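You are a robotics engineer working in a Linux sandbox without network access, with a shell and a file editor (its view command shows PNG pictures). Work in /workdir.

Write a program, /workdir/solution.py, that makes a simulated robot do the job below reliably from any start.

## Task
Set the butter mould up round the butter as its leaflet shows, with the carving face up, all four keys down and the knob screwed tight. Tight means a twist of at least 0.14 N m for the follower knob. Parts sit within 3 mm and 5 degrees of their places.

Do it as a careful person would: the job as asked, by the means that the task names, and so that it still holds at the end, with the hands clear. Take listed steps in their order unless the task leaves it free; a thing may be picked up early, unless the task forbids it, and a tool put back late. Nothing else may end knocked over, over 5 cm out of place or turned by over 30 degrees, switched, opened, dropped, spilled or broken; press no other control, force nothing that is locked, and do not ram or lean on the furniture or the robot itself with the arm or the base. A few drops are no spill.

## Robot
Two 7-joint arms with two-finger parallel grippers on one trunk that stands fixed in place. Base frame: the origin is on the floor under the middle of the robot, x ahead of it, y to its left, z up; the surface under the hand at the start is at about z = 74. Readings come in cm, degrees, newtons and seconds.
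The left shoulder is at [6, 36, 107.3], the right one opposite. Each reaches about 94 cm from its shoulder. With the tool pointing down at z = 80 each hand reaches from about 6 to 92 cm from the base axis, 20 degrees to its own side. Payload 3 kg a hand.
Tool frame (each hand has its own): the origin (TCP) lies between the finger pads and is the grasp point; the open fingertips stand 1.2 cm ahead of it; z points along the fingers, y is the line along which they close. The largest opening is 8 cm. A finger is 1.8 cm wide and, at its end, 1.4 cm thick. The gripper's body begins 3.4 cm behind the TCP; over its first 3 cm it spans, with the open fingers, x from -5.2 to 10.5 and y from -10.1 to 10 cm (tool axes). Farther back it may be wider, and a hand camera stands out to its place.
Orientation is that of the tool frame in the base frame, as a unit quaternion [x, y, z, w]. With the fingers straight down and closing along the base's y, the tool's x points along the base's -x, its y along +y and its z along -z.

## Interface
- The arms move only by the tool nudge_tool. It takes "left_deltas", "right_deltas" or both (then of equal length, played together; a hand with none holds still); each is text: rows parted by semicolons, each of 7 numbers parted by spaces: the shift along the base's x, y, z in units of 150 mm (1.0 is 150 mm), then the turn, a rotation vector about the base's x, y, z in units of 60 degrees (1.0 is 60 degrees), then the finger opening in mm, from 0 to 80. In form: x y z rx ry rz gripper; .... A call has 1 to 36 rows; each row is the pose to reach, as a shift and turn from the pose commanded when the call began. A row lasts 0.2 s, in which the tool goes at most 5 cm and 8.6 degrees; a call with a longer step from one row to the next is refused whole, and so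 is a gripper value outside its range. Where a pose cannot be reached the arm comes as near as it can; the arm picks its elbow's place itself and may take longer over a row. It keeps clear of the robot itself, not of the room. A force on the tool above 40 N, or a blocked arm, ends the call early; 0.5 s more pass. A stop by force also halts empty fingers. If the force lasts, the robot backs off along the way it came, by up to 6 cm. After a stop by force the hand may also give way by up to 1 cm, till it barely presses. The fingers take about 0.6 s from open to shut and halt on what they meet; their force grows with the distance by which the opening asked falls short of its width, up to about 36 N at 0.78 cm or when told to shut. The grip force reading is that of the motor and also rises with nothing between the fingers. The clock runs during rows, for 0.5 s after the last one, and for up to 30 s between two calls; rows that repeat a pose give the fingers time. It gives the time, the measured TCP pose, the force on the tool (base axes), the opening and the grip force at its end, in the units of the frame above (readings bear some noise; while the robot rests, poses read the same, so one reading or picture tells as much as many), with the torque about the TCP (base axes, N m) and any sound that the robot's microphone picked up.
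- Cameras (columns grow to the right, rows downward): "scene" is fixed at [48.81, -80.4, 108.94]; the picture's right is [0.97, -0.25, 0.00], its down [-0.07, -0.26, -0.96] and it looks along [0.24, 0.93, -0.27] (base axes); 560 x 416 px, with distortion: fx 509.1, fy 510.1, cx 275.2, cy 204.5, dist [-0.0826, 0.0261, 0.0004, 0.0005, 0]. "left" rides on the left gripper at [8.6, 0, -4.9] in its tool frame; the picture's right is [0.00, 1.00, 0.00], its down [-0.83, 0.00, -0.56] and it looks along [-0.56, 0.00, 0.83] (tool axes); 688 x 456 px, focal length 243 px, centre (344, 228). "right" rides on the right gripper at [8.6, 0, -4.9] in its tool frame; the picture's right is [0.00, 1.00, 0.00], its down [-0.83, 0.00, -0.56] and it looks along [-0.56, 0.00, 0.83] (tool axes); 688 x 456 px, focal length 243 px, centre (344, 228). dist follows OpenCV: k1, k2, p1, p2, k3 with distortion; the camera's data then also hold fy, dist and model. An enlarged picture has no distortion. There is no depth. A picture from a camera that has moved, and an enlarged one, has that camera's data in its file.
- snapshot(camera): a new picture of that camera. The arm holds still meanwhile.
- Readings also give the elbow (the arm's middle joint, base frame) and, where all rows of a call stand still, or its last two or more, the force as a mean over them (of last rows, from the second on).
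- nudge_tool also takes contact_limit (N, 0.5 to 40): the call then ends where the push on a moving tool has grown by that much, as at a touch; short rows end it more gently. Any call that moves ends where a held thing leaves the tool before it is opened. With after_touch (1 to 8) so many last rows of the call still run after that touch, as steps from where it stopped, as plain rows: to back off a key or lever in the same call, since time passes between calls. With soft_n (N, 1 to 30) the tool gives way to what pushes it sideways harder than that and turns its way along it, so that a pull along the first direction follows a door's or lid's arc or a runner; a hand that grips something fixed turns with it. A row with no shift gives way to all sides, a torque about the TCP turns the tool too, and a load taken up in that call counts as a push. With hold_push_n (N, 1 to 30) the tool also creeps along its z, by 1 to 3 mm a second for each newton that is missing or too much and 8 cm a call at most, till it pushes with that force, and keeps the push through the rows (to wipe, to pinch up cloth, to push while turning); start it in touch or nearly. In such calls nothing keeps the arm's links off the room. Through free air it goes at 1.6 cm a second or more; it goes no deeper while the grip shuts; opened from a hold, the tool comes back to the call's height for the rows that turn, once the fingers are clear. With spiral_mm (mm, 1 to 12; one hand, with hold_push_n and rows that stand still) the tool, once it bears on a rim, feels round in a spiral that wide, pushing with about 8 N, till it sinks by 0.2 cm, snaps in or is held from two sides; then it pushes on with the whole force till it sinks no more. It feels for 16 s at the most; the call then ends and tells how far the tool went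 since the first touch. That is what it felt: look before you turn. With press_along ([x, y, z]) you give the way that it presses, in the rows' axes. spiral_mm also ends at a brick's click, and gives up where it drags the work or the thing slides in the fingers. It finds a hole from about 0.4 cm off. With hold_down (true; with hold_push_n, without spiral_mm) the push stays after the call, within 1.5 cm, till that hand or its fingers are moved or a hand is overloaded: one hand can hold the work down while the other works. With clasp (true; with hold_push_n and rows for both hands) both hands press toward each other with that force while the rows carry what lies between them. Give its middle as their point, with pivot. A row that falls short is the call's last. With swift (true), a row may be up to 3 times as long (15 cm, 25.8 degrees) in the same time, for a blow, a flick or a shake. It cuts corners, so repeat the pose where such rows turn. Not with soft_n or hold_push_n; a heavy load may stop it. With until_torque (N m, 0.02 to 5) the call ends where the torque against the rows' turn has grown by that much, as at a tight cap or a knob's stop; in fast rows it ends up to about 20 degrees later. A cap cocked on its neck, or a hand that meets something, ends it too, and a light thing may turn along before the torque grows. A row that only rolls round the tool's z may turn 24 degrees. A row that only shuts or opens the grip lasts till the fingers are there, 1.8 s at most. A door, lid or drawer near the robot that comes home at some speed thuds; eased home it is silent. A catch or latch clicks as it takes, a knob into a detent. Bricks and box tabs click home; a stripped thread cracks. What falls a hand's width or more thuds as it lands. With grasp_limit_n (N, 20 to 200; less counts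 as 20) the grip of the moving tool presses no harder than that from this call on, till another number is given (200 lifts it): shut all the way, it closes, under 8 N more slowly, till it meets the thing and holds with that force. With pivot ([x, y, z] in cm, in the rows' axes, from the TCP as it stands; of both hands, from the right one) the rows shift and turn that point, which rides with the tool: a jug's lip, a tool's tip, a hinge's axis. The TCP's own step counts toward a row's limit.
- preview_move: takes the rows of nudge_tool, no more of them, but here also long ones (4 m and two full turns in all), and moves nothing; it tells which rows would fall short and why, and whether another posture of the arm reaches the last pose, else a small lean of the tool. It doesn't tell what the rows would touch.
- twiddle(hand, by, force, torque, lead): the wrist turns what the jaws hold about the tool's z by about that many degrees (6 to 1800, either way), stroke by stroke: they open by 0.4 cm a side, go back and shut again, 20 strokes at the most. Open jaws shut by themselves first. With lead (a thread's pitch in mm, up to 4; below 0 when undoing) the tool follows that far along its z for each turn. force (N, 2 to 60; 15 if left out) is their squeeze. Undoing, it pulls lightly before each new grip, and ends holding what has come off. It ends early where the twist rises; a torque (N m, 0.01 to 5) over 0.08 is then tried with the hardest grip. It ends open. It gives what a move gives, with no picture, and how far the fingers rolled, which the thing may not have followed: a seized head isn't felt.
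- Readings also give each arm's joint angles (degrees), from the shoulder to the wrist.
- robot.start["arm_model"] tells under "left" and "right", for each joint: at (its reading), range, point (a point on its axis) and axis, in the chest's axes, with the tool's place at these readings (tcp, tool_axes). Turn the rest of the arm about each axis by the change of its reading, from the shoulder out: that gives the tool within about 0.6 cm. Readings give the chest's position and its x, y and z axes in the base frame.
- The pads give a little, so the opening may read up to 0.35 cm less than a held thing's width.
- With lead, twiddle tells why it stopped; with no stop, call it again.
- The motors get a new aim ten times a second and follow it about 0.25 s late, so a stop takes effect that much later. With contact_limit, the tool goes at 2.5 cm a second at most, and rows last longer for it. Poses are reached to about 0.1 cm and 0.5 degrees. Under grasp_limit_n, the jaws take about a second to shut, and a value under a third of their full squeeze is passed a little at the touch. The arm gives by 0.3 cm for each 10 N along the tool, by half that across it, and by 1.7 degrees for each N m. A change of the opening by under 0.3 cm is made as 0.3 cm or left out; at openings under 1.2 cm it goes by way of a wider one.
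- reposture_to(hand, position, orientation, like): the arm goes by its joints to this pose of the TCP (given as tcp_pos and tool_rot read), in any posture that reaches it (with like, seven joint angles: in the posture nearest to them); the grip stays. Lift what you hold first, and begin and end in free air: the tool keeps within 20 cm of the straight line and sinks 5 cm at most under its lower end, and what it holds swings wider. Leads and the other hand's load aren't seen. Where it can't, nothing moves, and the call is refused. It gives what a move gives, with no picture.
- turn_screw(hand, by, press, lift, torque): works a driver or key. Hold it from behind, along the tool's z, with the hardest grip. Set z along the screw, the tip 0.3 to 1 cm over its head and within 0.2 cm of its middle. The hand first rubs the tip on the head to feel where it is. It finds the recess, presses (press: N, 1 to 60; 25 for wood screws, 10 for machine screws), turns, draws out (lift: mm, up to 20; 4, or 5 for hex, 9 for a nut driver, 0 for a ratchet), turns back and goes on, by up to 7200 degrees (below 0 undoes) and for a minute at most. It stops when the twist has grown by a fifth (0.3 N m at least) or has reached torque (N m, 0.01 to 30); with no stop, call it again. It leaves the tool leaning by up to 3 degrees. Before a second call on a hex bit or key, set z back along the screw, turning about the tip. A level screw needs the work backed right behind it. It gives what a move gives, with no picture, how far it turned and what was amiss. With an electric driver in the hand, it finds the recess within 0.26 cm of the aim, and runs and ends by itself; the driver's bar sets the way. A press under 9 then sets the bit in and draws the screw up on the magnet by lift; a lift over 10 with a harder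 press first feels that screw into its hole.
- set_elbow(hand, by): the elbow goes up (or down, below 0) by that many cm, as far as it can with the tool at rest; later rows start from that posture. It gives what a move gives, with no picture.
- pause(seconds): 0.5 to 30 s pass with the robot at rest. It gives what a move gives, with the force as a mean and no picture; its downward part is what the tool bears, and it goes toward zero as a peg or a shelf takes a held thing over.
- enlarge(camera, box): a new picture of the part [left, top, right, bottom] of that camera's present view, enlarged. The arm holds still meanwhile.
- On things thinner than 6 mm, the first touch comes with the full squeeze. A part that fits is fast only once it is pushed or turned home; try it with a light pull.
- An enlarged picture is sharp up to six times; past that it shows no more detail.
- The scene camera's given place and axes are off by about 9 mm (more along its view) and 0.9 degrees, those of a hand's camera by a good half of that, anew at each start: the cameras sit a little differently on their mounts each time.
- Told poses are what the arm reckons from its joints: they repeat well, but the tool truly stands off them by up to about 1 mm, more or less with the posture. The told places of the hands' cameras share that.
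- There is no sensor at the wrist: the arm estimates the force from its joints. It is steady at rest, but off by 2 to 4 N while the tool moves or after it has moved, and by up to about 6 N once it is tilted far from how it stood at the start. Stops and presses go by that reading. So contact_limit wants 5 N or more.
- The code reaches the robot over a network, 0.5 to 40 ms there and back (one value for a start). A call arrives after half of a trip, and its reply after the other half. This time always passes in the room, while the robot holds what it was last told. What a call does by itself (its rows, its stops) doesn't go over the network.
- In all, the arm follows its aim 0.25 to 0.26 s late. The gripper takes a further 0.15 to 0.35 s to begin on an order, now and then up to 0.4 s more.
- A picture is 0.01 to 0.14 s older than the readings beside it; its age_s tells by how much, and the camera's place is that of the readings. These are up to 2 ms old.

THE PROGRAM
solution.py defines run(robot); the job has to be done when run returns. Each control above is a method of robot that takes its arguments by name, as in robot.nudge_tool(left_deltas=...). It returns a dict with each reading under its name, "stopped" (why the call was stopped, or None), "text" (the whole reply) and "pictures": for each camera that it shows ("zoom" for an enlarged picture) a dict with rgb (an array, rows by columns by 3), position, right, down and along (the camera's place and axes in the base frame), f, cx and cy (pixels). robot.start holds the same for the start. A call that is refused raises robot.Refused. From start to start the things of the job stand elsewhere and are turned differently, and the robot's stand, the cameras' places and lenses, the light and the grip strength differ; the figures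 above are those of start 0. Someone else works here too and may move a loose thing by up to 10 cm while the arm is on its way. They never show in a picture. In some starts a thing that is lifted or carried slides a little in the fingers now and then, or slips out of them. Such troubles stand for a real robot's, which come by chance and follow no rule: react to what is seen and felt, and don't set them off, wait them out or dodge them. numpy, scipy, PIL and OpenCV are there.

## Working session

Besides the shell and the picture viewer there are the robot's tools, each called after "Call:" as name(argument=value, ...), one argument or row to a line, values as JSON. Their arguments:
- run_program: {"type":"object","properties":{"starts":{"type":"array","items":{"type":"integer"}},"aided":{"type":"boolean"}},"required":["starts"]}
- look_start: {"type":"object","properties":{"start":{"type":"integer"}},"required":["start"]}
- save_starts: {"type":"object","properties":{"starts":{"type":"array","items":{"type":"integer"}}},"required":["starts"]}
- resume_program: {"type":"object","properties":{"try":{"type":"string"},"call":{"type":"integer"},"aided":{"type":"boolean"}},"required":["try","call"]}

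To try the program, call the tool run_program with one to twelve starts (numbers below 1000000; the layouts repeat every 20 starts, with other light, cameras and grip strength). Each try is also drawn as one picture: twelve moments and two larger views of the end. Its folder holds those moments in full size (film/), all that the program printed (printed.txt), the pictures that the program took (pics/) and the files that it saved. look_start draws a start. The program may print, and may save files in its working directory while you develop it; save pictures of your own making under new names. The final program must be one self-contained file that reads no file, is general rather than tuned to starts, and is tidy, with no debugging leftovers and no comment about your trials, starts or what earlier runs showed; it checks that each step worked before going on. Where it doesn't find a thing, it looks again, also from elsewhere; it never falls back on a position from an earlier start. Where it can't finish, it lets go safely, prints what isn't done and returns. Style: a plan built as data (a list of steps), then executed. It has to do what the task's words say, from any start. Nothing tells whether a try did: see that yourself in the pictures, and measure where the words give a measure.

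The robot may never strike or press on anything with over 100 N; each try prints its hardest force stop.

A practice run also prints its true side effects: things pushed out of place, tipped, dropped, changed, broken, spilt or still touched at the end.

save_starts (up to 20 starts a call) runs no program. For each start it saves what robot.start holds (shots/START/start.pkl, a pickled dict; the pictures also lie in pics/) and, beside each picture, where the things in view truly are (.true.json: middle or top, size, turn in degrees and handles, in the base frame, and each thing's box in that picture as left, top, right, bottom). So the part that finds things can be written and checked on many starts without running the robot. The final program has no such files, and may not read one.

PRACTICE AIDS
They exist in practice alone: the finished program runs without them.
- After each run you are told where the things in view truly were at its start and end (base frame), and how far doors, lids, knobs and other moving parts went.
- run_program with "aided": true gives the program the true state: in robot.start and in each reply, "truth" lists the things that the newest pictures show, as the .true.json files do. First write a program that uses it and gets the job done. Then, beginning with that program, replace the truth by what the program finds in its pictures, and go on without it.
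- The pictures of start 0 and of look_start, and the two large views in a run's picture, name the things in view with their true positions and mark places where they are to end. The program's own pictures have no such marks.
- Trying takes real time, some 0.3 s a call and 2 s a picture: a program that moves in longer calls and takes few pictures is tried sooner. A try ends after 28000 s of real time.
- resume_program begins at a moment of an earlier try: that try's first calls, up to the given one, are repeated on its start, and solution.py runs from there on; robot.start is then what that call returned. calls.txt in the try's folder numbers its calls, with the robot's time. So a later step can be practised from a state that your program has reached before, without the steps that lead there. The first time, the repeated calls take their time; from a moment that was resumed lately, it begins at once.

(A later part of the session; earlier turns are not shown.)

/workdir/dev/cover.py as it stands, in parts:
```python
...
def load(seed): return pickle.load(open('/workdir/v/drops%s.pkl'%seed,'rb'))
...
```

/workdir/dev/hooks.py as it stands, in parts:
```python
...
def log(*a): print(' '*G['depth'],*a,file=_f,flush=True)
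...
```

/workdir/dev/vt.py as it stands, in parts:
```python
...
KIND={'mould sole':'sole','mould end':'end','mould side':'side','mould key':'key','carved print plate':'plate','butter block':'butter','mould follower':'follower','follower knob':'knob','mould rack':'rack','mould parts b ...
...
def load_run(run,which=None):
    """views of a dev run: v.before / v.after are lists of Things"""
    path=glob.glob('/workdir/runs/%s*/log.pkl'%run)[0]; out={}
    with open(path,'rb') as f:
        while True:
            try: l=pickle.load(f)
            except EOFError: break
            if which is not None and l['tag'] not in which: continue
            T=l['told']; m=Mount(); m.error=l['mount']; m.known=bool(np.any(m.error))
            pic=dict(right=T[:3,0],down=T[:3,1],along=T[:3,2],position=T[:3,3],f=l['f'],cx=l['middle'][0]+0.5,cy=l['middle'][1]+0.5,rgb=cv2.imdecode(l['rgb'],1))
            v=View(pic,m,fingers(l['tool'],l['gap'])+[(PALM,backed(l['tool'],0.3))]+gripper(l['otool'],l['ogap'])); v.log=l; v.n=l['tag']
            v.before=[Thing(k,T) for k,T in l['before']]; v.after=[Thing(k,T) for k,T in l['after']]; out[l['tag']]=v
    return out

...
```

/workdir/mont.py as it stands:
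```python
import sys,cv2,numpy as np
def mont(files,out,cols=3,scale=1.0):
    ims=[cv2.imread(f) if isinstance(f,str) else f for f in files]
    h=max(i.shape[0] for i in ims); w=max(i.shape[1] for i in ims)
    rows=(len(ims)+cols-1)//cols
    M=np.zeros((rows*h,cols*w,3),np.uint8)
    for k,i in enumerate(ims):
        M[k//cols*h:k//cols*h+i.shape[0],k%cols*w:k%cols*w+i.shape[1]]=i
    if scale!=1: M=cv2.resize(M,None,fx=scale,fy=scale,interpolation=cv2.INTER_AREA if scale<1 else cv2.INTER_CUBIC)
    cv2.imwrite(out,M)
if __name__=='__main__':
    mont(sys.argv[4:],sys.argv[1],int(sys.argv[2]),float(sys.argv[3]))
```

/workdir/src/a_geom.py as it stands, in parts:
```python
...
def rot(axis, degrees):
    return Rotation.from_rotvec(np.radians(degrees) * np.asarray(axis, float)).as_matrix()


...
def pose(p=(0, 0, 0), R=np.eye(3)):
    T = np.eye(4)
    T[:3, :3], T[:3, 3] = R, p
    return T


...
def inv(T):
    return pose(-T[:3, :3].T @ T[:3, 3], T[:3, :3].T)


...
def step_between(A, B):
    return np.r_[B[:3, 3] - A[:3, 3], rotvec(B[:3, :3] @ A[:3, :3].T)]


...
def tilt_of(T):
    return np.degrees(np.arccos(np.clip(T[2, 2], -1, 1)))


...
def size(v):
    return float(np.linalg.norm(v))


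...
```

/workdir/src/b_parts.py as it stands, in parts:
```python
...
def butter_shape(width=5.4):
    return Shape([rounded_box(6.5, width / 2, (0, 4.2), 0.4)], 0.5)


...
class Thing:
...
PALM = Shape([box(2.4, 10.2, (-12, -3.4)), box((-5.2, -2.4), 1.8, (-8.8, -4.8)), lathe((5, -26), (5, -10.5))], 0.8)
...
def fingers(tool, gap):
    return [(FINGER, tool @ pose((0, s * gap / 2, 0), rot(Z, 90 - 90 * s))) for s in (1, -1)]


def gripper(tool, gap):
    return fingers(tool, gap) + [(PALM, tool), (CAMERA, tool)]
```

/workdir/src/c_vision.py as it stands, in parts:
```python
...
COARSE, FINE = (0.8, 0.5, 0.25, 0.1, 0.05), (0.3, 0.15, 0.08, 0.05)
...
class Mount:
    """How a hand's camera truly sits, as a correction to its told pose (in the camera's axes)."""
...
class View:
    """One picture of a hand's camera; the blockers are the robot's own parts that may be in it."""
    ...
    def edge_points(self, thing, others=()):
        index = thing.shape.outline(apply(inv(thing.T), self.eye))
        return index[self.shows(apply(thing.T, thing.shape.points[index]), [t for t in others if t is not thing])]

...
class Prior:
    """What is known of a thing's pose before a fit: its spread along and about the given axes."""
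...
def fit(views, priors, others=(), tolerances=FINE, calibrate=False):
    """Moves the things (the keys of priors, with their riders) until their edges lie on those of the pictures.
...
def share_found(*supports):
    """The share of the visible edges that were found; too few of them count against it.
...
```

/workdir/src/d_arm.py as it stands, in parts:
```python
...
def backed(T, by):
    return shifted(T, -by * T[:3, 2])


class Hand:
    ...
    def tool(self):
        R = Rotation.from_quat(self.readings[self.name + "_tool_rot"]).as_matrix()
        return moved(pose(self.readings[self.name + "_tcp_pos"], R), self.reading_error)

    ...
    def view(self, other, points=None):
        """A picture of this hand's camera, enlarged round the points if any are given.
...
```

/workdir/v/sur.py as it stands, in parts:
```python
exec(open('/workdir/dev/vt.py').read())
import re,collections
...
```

View /workdir/v/show.png

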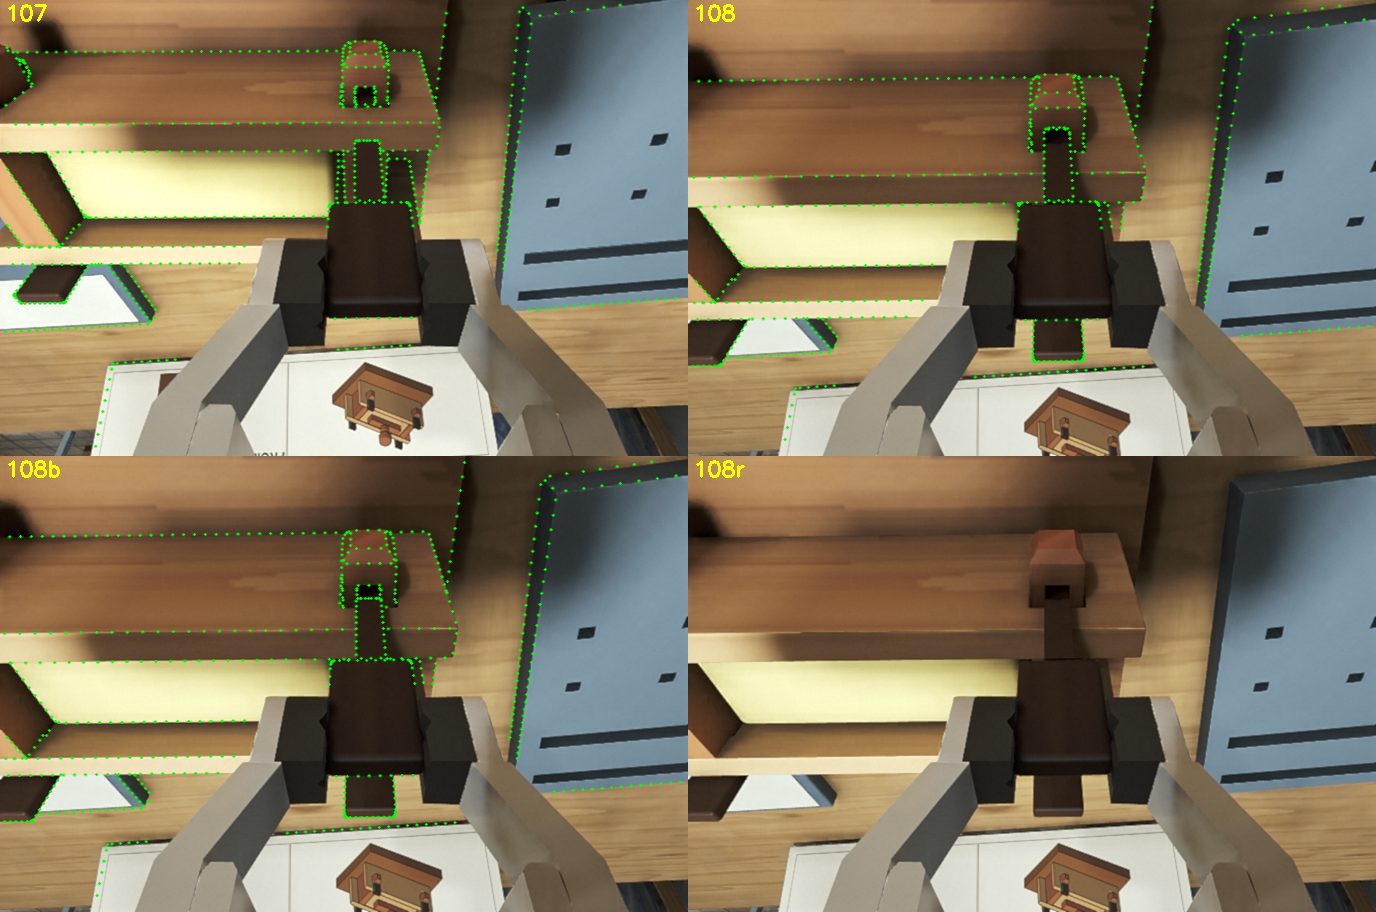

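```bash
cd /workdir && cat > v/hold3.py <<'E'
exec(open('/workdir/dev/vt.py').read())
import sys,collections
def mk(l):
    T=l['told']; m=Mount(); m.error=l['mount']; m.known=True
    pic=dict(right=T[:3,0],down=T[:3,1],along=T[:3,2],position=T[:3,3],f=l['f'],cx=l['middle'][0]+0.5,cy=l['middle'][1]+0.5,rgb=cv2.imdecode(l['rgb'],1))
    return View(pic,m,fingers(l['tool'],l['gap'])+[(PALM,backed(l['tool'],0.3))]+gripper(l['otool'],l['ogap']))
out=[]
for run in sys.argv[2:]:
  for d in sorted(glob.glob('/workdir/runs/%s*'%run)):
    f=open(d+'/log.pkl','rb')
    while True:
        try: l=pickle.load(f)
        except Exception: break
        if l.get('held') is None or not l['truth']: continue
        things=[Thing(k,T) for k,T in l['before']]; held=things[l['held']]; kind=held.kind
        tr=[t for t in l['truth'] if KIND.get(t['name'])==kind]
        if not tr or l['gap']<0.5: continue
        tr=min(tr,key=lambda t:size(np.array(t['centre'])-held.centre)); view=mk(l); tool=l['tool']; others=[t for t in things if t is not held]
        part=Thing(kind,held.T)
        if kind=='butter' and l['gap']>4.6: part.shape=butter_shape(l['gap']+0.04)
        if part.shape.weights[view.edge_points(part,others)].sum()<25: continue
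        shifts, turns = (0.05 if kind == "side" else 0.4, 0.15, 0.4), (8.0 if kind == "butter" else 1.5, 6.0, 2.0)
        hold=inv(tool)@held.T
        def one(h,tol):
            part.T=tool@h; s=fit([view],{part:Prior(part.T,shifts,turns,tool[:3,:3])},others,tol)[part]
            return dict(share=float(share_found(s)),hits=s[0],n=s[1],err=size(part.centre-tr['centre']),dt=tilt_of(part.T)-tr['tilt'],move=step_between(hold,inv(tool)@part.T))
        first=one(hold,FINE); sl=[]
        if first['share']<0.82 or first['err']>0.35 or abs(first['dt'])>4:
            sl=[one(pose((x,0,z),rot(Y,p))@hold,COARSE[1:]) for p in (0,-15,15,-30,30) for x,z in((0,0.8),(-0.8,0),(0.8,0))]
        out.append((d[-12:],l['tag'],kind,first,sl))
    pickle.dump(out,open(sys.argv[1],'wb'))
E
export OMP_NUM_THREADS=1 OPENBLAS_NUM_THREADS=1; (nohup python3 v/hold3.py v/h1.pkl 071 070 069 066 067 > v/o1.txt 2>&1 &) ; (nohup python3 v/hold3.py v/h2.pkl 068 065 064 063 > v/o2.txt 2>&1 &) ; for r in 161 184 185 190; do echo == $r; grep -n 'bring_sole_near' -A9 runs/071_start$r/log.txt | head -9 | cut -c1-170 | sed 's/the force on.*//'; done
```

```text
== 161
12: > bring_sole_near call 20 t 77.4
13-  free_slide [-5.  0.  0.] 
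14-  confirm v8 True sole@[65.55 -5.68 75.41]/96/t0 step[ 0.03  0.   -0.02 -0.02  0.04 -0.04] sol 236/320 true[ 0.15 -0.12 -0.01] 
15-     * right [57.48 -5.72 78.02] F [3.1, 0.4, -0.8] gap 0.0 31.4 ['stopped in row 6 (right hand): touch']
16-  > relocate sole@[62.12 -6.56 75.4 ]/98/t0 call 30 t 128.4
17-   best_in sole 0.81 sole@[63.27 -6.53 75.45]/90/t0 (5s)
18-  free_slide [-2.9   0.78  0.  ] 
19-  confirm v14 True sole@[63.33 -6.57 75.39]/90/t0 step[ 0.03 -0.03 -0.03 -0.01  0.03 -0.01] sol 223/310 true[ 0.07 -0.13  0.01] 
20-     * right [55.3  -4.43 78.01] F [2.0, -0.4, 1.1] gap 0.0 30.7 ['stopped in row 6 (right hand): touch']
== 184
12: > bring_sole_near call 19 t 76.6
13-  free_slide [-4.98 -0.44  0.  ] 
14-  confirm v8 True sole@[69.12 -0.2  75.51]/94/t0 step[-0.05  0.03  0.06  0.02  0.05  0.14] sol 234/321 true[-0.02 -0.1  -0.11] 
15-     * right [61.12 -0.93 78.08] F [-0.1, -1.2, 1.7] gap 0.0 24.9 ['stopped in row 6 (right hand): touch']
16-  > relocate sole@[63.83 -1.06 75.39]/92/t0 call 28 t 126.7
17-   best_in sole 0.77 sole@[68.14 -1.09 75.45]/88/t0 (6s)
18-  free_slide [-2.72  1.27  0.  ] 
19-  confirm v14 True sole@[68.03 -1.06 75.46]/88/t0 step[-0.08 -0.01  0.01  0.    0.09 -0.25] sol 216/300 true[ 0.07 -0.04 -0.06] 
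20-     * right [60.2   2.74 78.07] F [-1.1, -0.9, 1.8] gap 0.0 25.5 ['stopped in row 6 (right hand): touch']
== 185
12: > bring_sole_near call 19 t 67.6
13-  free_slide [-12.95   1.13   0.  ] 
14-  confirm v8 True sole@[72.19 -7.93 75.43]/92/t0 step[ 0.01  0.   -0.    0.02  0.02  0.1 ] sol 226/321 true[-0.09 -0.17 -0.03] 
15-     * right [64.17 -7.22 78.04] F [-1.5, -0.9, 0.1] gap 0.0 31.4 ['stopped in row 6 (right hand): touch']
16-     * right [56.56 -6.55 75.25] F [-1.4, -1.2, 0.9] gap 0.0 0.0 ['stopped in row 25 (right hand): 
17-  > relocate sole@[64.28 -8.06 75.4 ]/93/t0 call 28 t 119.8
18-   best_in sole 0.75 sole@[69.34 -8.84 75.44]/83/t0 (4s)
19-  free_slide [-9.85  1.74  0.  ] 
20-  confirm v14 True sole@[69.32 -8.79 75.43]/83/t0 step[-0.01  0.01  0.    0.02  0.05 -0.  ] sol 231/321 true[-0.02 -0.11 -0.03] 
== 190
12: > bring_sole_near call 19 t 73.2
13-  free_slide [-8.  0.  0.] 
14-  confirm v8 True sole@[76.52 10.23 75.63]/82/t0 step[-0.09  0.17  0.2  -0.   -0.08  0.3 ] sol 225/313 true[ 0.08 -0.13 -0.23] 
15-     * left [68.44 10.05 77.92] F [0.1, 1.3, 0.2] gap 0.0 22.2 ['stopped in row 6 (left hand): touch']
16-  > relocate sole@[69.61 11.29 75.43]/86/t0 call 30 t 129.4
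17-   best_in sole 0.86 sole@[75.75 10.78 75.45]/86/t0 (6s)
18-  free_slide [-6.89 -1.22  0.  ] 
19-  confirm v14 True sole@[75.73 10.67 75.51]/86/t0 step[-0.03 -0.09  0.03  0.    0.11 -0.18] sol 218/309 true[ 0.17  0.13 -0.11] 
20-     * left [67.63  9.26 77.98] F [1.7, 0.3, 3.1] gap 0.0 15.4 ['stopped in row 6 (left hand): touch']
```

```bash
cd /workdir; wc -l src/*.py; ls v/h1.pkl v/h2.pkl; tail -n 3 v/o1.txt v/o2.txt; ps aux | grep python | head
```

```text
  231 src/a_geom.py
  174 src/b_parts.py
  367 src/c_vision.py
  223 src/d_arm.py
  269 src/e_grasp.py
  210 src/f_bench.py
  456 src/g_job.py
   38 src/h_run.py
 1968 total
v/h1.pkl
v/h2.pkl
==> v/o1.txt <==

==> v/o2.txt <==
agent    13872  0.0  0.0   4320  2608 ?        S    10:53   0:00 grep python
```

```bash
cd /workdir; cat src/a_geom.py src/b_parts.py
```

```text
"""Sets up the butter mould: ends, print plate, butter, sides, keys, follower, knob.

Lengths are in cm and angles in degrees unless a name says otherwise. A pose is a 4x4 matrix.
"""
import collections
import contextlib
import itertools
import time

import cv2
import numpy as np
from scipy.ndimage import maximum_filter
from scipy.spatial import ConvexHull
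from scipy.spatial.transform import Rotation

X, Y, Z = np.eye(3)
TABLE = 74.0


# ---------------------------------------------------------------- poses

def rot(axis, degrees):
    return Rotation.from_rotvec(np.radians(degrees) * np.asarray(axis, float)).as_matrix()


def rotvec(R):
    """Rotation vector in degrees."""
    return Rotation.from_matrix(R).as_rotvec(degrees=True)


def pose(p=(0, 0, 0), R=np.eye(3)):
    T = np.eye(4)
    T[:3, :3], T[:3, 3] = R, p
    return T


def flat(x, y, z, yaw=0.0):
    return pose((x, y, z), rot(Z, yaw))


def inv(T):
    return pose(-T[:3, :3].T @ T[:3, 3], T[:3, :3].T)


def apply(T, points):
    return np.asarray(points, float) @ T[:3, :3].T + T[:3, 3]


def shifted(T, by):
    return pose(T[:3, 3] + by, T[:3, :3])


def moved(T, step):
    """T shifted by step[:3] and turned about its own origin by step[3:], in base axes."""
    return pose(T[:3, 3] + step[:3], rot(step[3:], 1.0) @ T[:3, :3])


def step_between(A, B):
    return np.r_[B[:3, 3] - A[:3, 3], rotvec(B[:3, :3] @ A[:3, :3].T)]


def is_near(A, B, shift, turn):
    step = step_between(A, B)
    return size(step[:3]) < shift and size(step[3:]) < turn


def turned_like(T, other):
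    """T, or T turned half round its own z, whichever is nearer to the other pose."""
    return min((T, T @ flat(0, 0, 0, 180)), key=lambda P: size(step_between(P, other)[3:]))


def yaw_of(T):
    return np.degrees(np.arctan2(T[1, 0], T[0, 0]))


def tilt_of(T):
    return np.degrees(np.arccos(np.clip(T[2, 2], -1, 1)))


def unit(v):
    v = np.asarray(v, float)
    return v / np.maximum(np.linalg.norm(v, axis=-1, keepdims=True), 1e-12)


def size(v):
    return float(np.linalg.norm(v))


# ---------------------------------------------------------------- shapes

class Solid:
    """A convex piece, given by points on its hull."""

    def __init__(self, points):
        self.hull = ConvexHull(np.asarray(points, float))
        self.corners = self.hull.points[self.hull.vertices]
        _, first = np.unique(self.hull.equations.round(4) + 0.0, axis=0, return_index=True)
        self.planes = self.hull.equations[first]
        self.centre = (self.corners.min(0) + self.corners.max(0)) / 2
        self.radius = np.linalg.norm(self.corners - self.centre, axis=1).max()

    def distance(self, points):
        """Signed distance; a little too small off edges and corners."""
        return (points @ self.planes[:, :3].T + self.planes[:, 3]).max(-1)

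    def edges(self):
        hull = self.hull
        for i, others in enumerate(hull.neighbors):
            for k, j in enumerate(others):
                n1, n2 = hull.equations[i, :3], hull.equations[j, :3]
                if i < j and n1 @ n2 < 0.9999:
                    a, b = hull.points[np.delete(hull.simplices[i], k)]
                    yield a, b, n1, n2

    def hides(self, eye, points, margin):
        """Which of the points lie behind this piece, grown by the margin, as seen from the eye."""
        rays = points - eye
        reach = np.linalg.norm(rays, axis=1)
        rays = rays / reach[:, None]
        off = self.centre - eye
        near = np.flatnonzero(off @ off - (rays @ off) ** 2 < (self.radius + 2 * margin) ** 2)
        slope = rays[near] @ self.planes[:, :3].T
        slope[np.abs(slope) < 1e-9] = 1e-9
        t = (margin - self.planes[:, :3] @ eye - self.planes[:, 3]) / slope
        enter = np.where(slope < 0, t, 0).max(1)
        leave = np.minimum(np.where(slope > 0, t, 1e9).min(1), reach[near])
        hidden = np.zeros(len(points), bool)
        hidden[near] = leave - enter > 0.06
        return hidden


def span(v):
    return (-v, v) if np.isscalar(v) else v


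def corners(x, y, z):
    """Corners of a box; a single number stands for the span from minus to plus it."""
    return np.array(list(itertools.product(span(x), span(y), span(z))), float)


def box(x, y, z):
    return Solid(corners(x, y, z))


def rounded_box(x, y, z, radius):
    inner = corners(*[(span(v)[0] + radius, span(v)[1] - radius) for v in (x, y, z)])
    ball = unit([d for d in itertools.product((0, 0.58, 1), repeat=3) if max(d) == 1])
    return Solid([c + radius * np.sign(c - inner.mean(0)) * d for c in inner for d in ball])


def circle(radius, z, n=24):
    a = np.arange(n) * 2 * np.pi / n
    return np.c_[radius * np.cos(a), radius * np.sin(a), np.full(n, z)]


def lathe(*profile):
    return Solid(np.vstack([circle(r, z) for r, z in profile]))


class Shape:
    """Convex pieces, and points along the edges that a picture of them can show."""

    def __init__(self, solids, spacing, marks=()):
        self.solids = solids
        self.corners = np.vstack([s.corners for s in solids])
        self.centre, self.half = (self.corners.min(0) + self.corners.max(0)) / 2, np.ptp(self.corners, axis=0) / 2
        self.radius = np.linalg.norm(self.corners - self.centre, axis=1).max()
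        self.inner = np.vstack([(s.corners + s.centre) / 2 for s in solids])
        rows = []
        edges = [e for s in solids for e in s.edges()]
        for a, b, n1, n2 in edges:
            rows += [np.r_[p, unit(b - a), n1, n2, w] for p, w in self._along(a, b, spacing)]
        rows = np.array(rows)
        rows = rows[self._on_crease(rows[:, :3], rows[:, 3:6]) | (np.sum(rows[:, 6:9] * rows[:, 9:12], 1) > 0.82)]
        for loop, normal in marks:
            for a, b in zip(loop, np.roll(loop, -1, 0)):
                rows = np.vstack([rows] + [np.r_[p, unit(b - a), normal, -normal, w] for p, w in self._along(a, b, spacing)])
        rows = rows[np.sort(np.unique(rows[:, :3].round(3) + 0.0, axis=0, return_index=True)[1])]
        self.points, self.tangents, self.n1, self.n2 = rows[:, :12].reshape(-1, 4, 3).transpose(1, 0, 2)
        self.weights = rows[:, 12]
        self.smooth = np.sum(self.n1 * self.n2, 1) > 0.82

    @staticmethod
    def _along(a, b, spacing):
        n = max(1, round(size(b - a) / spacing))
        return [(a + (b - a) * (k + 0.5) / n, min(1.0, size(b - a) / n / spacing)) for k in range(n)]

    def _on_crease(self, points, tangents):
        """False where two pieces join flush, so that no edge shows."""
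        u = unit(np.cross(tangents, [0.31, 0.53, 0.79]))
        v = np.cross(tangents, u)
        ring = circle(0.01, 0, 48)
        probes = points[:, None] + ring[:, :1] * u[:, None] + ring[:, 1:2] * v[:, None]
        share = (self.distance(probes) < 1e-6).mean(1)
        return (np.abs(share - 0.5) > 0.05) & (share < 0.95)

    def distance(self, points):
        return np.min([s.distance(points) for s in self.solids], axis=0)

    def hides(self, eye, points, margin=0.0):
        return np.any([s.hides(eye, points, margin) for s in self.solids], axis=0)

    def outline(self, eye):
        """Indices of the edge points that the eye sees, were nothing else in the way."""
        rays = self.points - eye
        rim = np.sum(rays * self.n1, 1) * np.sum(rays * self.n2, 1) < 0
        index = np.flatnonzero(rim | ~self.smooth)
        return index[~self.hides(eye, self.points[index])]


def clearance(these, those, enough=3.0):
    """The gap between two lists of (shape, pose), up to enough; below zero where they overlap."""
    gap = enough
    for b, B in those:
        into_b = inv(B)
        for a, A in these:
            T = into_b @ A
            if (np.abs(apply(T, a.centre) - b.centre) - np.abs(T[:3, :3]) @ a.half - b.half).max() < gap:
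                for second, points in ((b, apply(T, a.points)), (a, apply(inv(T), b.points))):
                    points = points[np.all(np.abs(points - second.centre) < second.half + gap, axis=1)]
                    gap = min(gap, second.distance(points).min()) if len(points) else gap
    return gap


def lowest(these):
    return min(apply(T, shape.corners)[:, 2].min() for shape, T in these)


def resting(shape, R, spot):
    """The pose of a shape so turned that has its middle over the spot and its lowest point level with it."""
    return pose(spot - np.r_[(R @ shape.centre)[:2], (shape.corners @ R[2]).min()], R)


# ---------------------------------------------------------------- the parts
# Each has its origin in the middle of its foot and its x along the mould's length.

def sole_shape():
    solids = [box(12, 9.2, (0, 1.8)), box(6.98, 3.01, (1.8, 2.5))]
    for s in (-1, 1):
        solids += [box(12, (3.01 * s, 9.2 * s), (1.8, 2.8)), box((8.82 * s, 12 * s), 3.01, (1.8, 2.8))]
    return Shape(solids, 0.6)


def end_shape():
    solids = [Solid(np.vstack([corners(0.9, 3.0, (0.2, 7.4)), corners(0.7, 2.8, (0, 0.2))]))]
    z = (4.4, 6.2)
    for s in (-1, 1):
        solids += [box(0.9, (3.0 * s, 4.47 * s), z), box((0.42 * s, 0.9 * s), (4.47, 5.31), z),
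                   box((0.42 * s, 0.9 * s), (-4.47, -5.31), z),
                   Solid(np.vstack([corners(0.9, (5.31 * s, 6.2 * s), z), corners(0.6, (6.2 * s, 6.6 * s), (4.7, 5.9))]))]
    return Shape(solids, 0.35)


def side_shape():
    z = (3.3, 5.3)
    solids = [box(10.8, 0.7, (0, z[0])), box(10.8, 0.7, (z[1], 6.4)), box(6.9, 0.7, z)]
    solids += [box((8.9 * s, 10.8 * s), 0.7, z) for s in (-1, 1)]
    return Shape(solids, 0.5)


def key_shape():
    shaft = Solid(np.vstack([corners(0.4, 0.4, (0.25, 2.8)), corners(0.2, 0.2, (0, 0.25))]))
    return Shape([shaft, rounded_box(1.1, 0.4, (2.8, 5.6), 0.12)], 0.25)


def plate_shape():
    def leaf(stalk, tip, width):
        a, b = np.r_[stalk, 1.15], np.r_[tip, 1.15]
        aside = width * unit(np.cross(Z, b - a))
        sides = ((0, 0), (0.3, 0.9), (0.62, 0.95), (1, 0), (0.62, -0.95), (0.3, -0.9))
        return np.array([a + (b - a) * u + aside * v for u, v in sides]), Z

    marks = [leaf(0.35 * d, 2.1 * d, 0.4) for d in circle(1, 0, 8)[:, :2]]
    marks += [leaf((s * x, 0), (s * (x + 1.05), t * 1.03), 0.31)
              for x in (2.45, 3.33, 4.2, 5.08) for s in (-1, 1) for t in (-1, 1)]
    return Shape([box(6.89, 2.9, (0, 1.11))], 0.5, marks)


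def butter_shape(width=5.4):
    return Shape([rounded_box(6.5, width / 2, (0, 4.2), 0.4)], 0.5)


def follower_shape():
    stud = lathe((0.3, 2.4), (0.3, 3.2), (0.2, 3.3))
    ridge_foot = corners(5.0, 1.1, (1.06, 1.06))[[0, 2, 6, 4]]
    return Shape([box(6.85, 2.9, (0, 1.05)), rounded_box(5.0, 1.1, (0.8, 2.4), 0.15), stud], 0.5, [(ridge_foot, Z)])


def knob_shape():
    foot = lathe((1.1, 0), (1.2, 0.1), (1.2, 1.0), (1.02, 1.6))
    head = lathe((1.02, 1.6), (1.72, 2.3), (1.8, 2.5), (1.78, 3.7), (1.6, 4.05), (1.25, 4.25), (0.5, 4.4))
    return Shape([foot, head], 0.3, [(circle(0.48, 0, 12), -Z)])


def leaflet_shape():
    return Shape([Solid(np.vstack([corners(21, (0, 0.3), (0, 0.05)), corners(21, (13.4, 13.7), (26.45, 26.5))]))], 1.0)


UPRIGHT = (np.eye(3), 180)
ANY_WAY_UP = [(rot(Y, pitch) @ rot(X, roll), 360) for pitch in range(-66, 67, 22) for roll in range(0, 181, 30)] + [(rot(Y, 90), 360)]


class Kind:
    """What a sort of thing is like: its shape, the hue that sets a patch of it off, and how it may rest.

    A rest is an orientation, and the range of headings (from that one on) over which it looks different.
    """

    def __init__(self, shape, hue, contrast, patch=None, rests=(UPRIGHT,)):
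        self.shape, self.hue, self.contrast, self.rests = shape, hue, contrast, rests
        self.patch = shape.corners if patch is None else patch


KINDS = {
    "sole": Kind(sole_shape(), "red", 0.08),
    "rack": Kind(Shape([box(12.5, 14.5, (0, 1.8))], 0.8), "blue", 0.3),
    "board": Kind(Shape([box(9, 14.5, (0, 1.2))], 0.8), "blue", 0.3),
    "leaflet": Kind(leaflet_shape(), "white", 0.25, corners(21, (0, 2), (0, 4)), [(rot(Z, -130), 80)]),
    "end": Kind(end_shape(), "red", 0.15, corners(0.9, 3, (0, 7.4)), [UPRIGHT, (rot(Y, 90), 360)]),
    "side": Kind(side_shape(), "red", 0.15, rests=[UPRIGHT, (rot(X, 90), 360)]),
    "key": Kind(key_shape(), "dark brown", 0.6, corners(1.1, 0.4, (2.8, 5.6)), [UPRIGHT, (rot(X, 90), 360), (rot(Y, 82), 360)]),
    "plate": Kind(plate_shape(), "dark", 0.25, corners(6, 1, 1.15 + np.array([0, 0.01]))),
    "butter": Kind(butter_shape(), "yellow", 0.2),
    "follower": Kind(follower_shape(), "red", 0.12, corners(5, 1.1, (1.05, 2.4))),
    "knob": Kind(knob_shape(), "red", 0.15, rests=[(np.eye(3), 1), (rot(X, 85), 360), (rot(X, 180), 1)]),
}

FITTINGS = ("sole", "rack", "board", "leaflet")

# Where the parts stand in their rack, and where they belong on the sole.
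RACK_SLOTS = {"end": [flat(x, -5.5, 0.8) for x in (-3, -9)],
              "side": [flat(0, y, 0.8) for y in (6.5, 12)],
              "key": [flat(x, y, 0.4) for y in (-5, 0) for x in (9.5, 3.5)]}
PLACES = {"end": [flat(x, 0, 1.8) for x in (-7.9, 7.9)],
          "plate": [flat(0, 0, 2.5)],
          "butter": [flat(0, 0, 3.7)],
          "side": [flat(0, y, 2.8) for y in (-3.72, 3.72)],
          "key": [flat(x, y, 5.2) for x in (-7.9, 7.9) for y in (-4.89, 4.89)],
          "follower": [flat(0, 0, 7.9)],
          "knob": [flat(0, 0, 10.5)]}

# How far a part may shift and turn in its seat, along and about its own axes.
PLAY = {"end": ((0.03, 0.03, 0.01), (0.1, 1.5, 0.3)),
        "plate": ((0.07, 0.07, 0.01), (0.05, 0.05, 0.7)),
        "butter": ((0.12, 0.12, 0.02), (0.05, 0.05, 1.0)),
        "side": ((0.12, 0.06, 0.01), (1.0, 0.05, 0.3)),
        "key": ((0.1, 0.1, 0.02), (4.0, 4.0, 2.0)),
        "follower": ((0.1, 0.1, 0.04), (0.2, 0.2, 1.0)),
        "knob": ((0.12, 0.12, 0.05), (0.5, 0.5, 0.01))}


class Thing:
    def __init__(self, kind, T):
        self.kind, self.shape, self.T = kind, KINDS[kind].shape, T
        self.riders, self.seat = [], None

    def carry(self, part, seat):
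        """Makes a rider of the part: one that sits in this thing, near the seat (a pose in this thing's frame)."""
        part.seat = seat
        if part not in self.riders:
            self.riders.append(part)

    def move_to(self, T):
        for rider in self.riders:
            rider.T = T @ inv(self.T) @ rider.T
        self.T = T

    def copy_at(self, T):
        copy = Thing(self.kind, self.T)
        for rider in self.riders:
            copy.carry(Thing(rider.kind, rider.T), rider.seat)
        copy.move_to(T)
        return copy

    def shape_with_riders(self):
        return Shape([Solid(apply(inv(self.T) @ t.T, s.corners)) for t in [self] + self.riders for s in t.shape.solids], 0.8)

    @property
    def p(self):
        return self.T[:3, 3]

    @property
    def centre(self):
        return apply(self.T, self.shape.centre)


def bodies(things):
    return [(t.shape, t.T) for t in things]


# ---------------------------------------------------------------- the gripper, in its tool frame

FINGER = Shape([Solid(np.vstack([corners(0.9, (0, 1.5), (-0.7, 0.9)), corners(0.6, (0, 1.5), (0.9, 1.2))])),
                Solid(np.vstack([corners(0.9, (0.9, 1.5), (-0.8, -0.7)), corners(1.1, (1.6, 2.7), (-3.0, -2.5))])),
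                box(1.1, (0.2, 2.7), (-3.5, -2.9))], 0.5)
PALM = Shape([box(2.4, 10.2, (-12, -3.4)), box((-5.2, -2.4), 1.8, (-8.8, -4.8)), lathe((5, -26), (5, -10.5))], 0.8)
CAMERA = Shape([Solid([(x, y, z) for y in (-1.5, 1.5) for x, z in ((9.6, -4.2), (11.5, -7.2), (7.2, -5.8), (3, -11))])], 0.8)


def fingers(tool, gap):
    return [(FINGER, tool @ pose((0, s * gap / 2, 0), rot(Z, 90 - 90 * s))) for s in (1, -1)]


def gripper(tool, gap):
    return fingers(tool, gap) + [(PALM, tool), (CAMERA, tool)]
```

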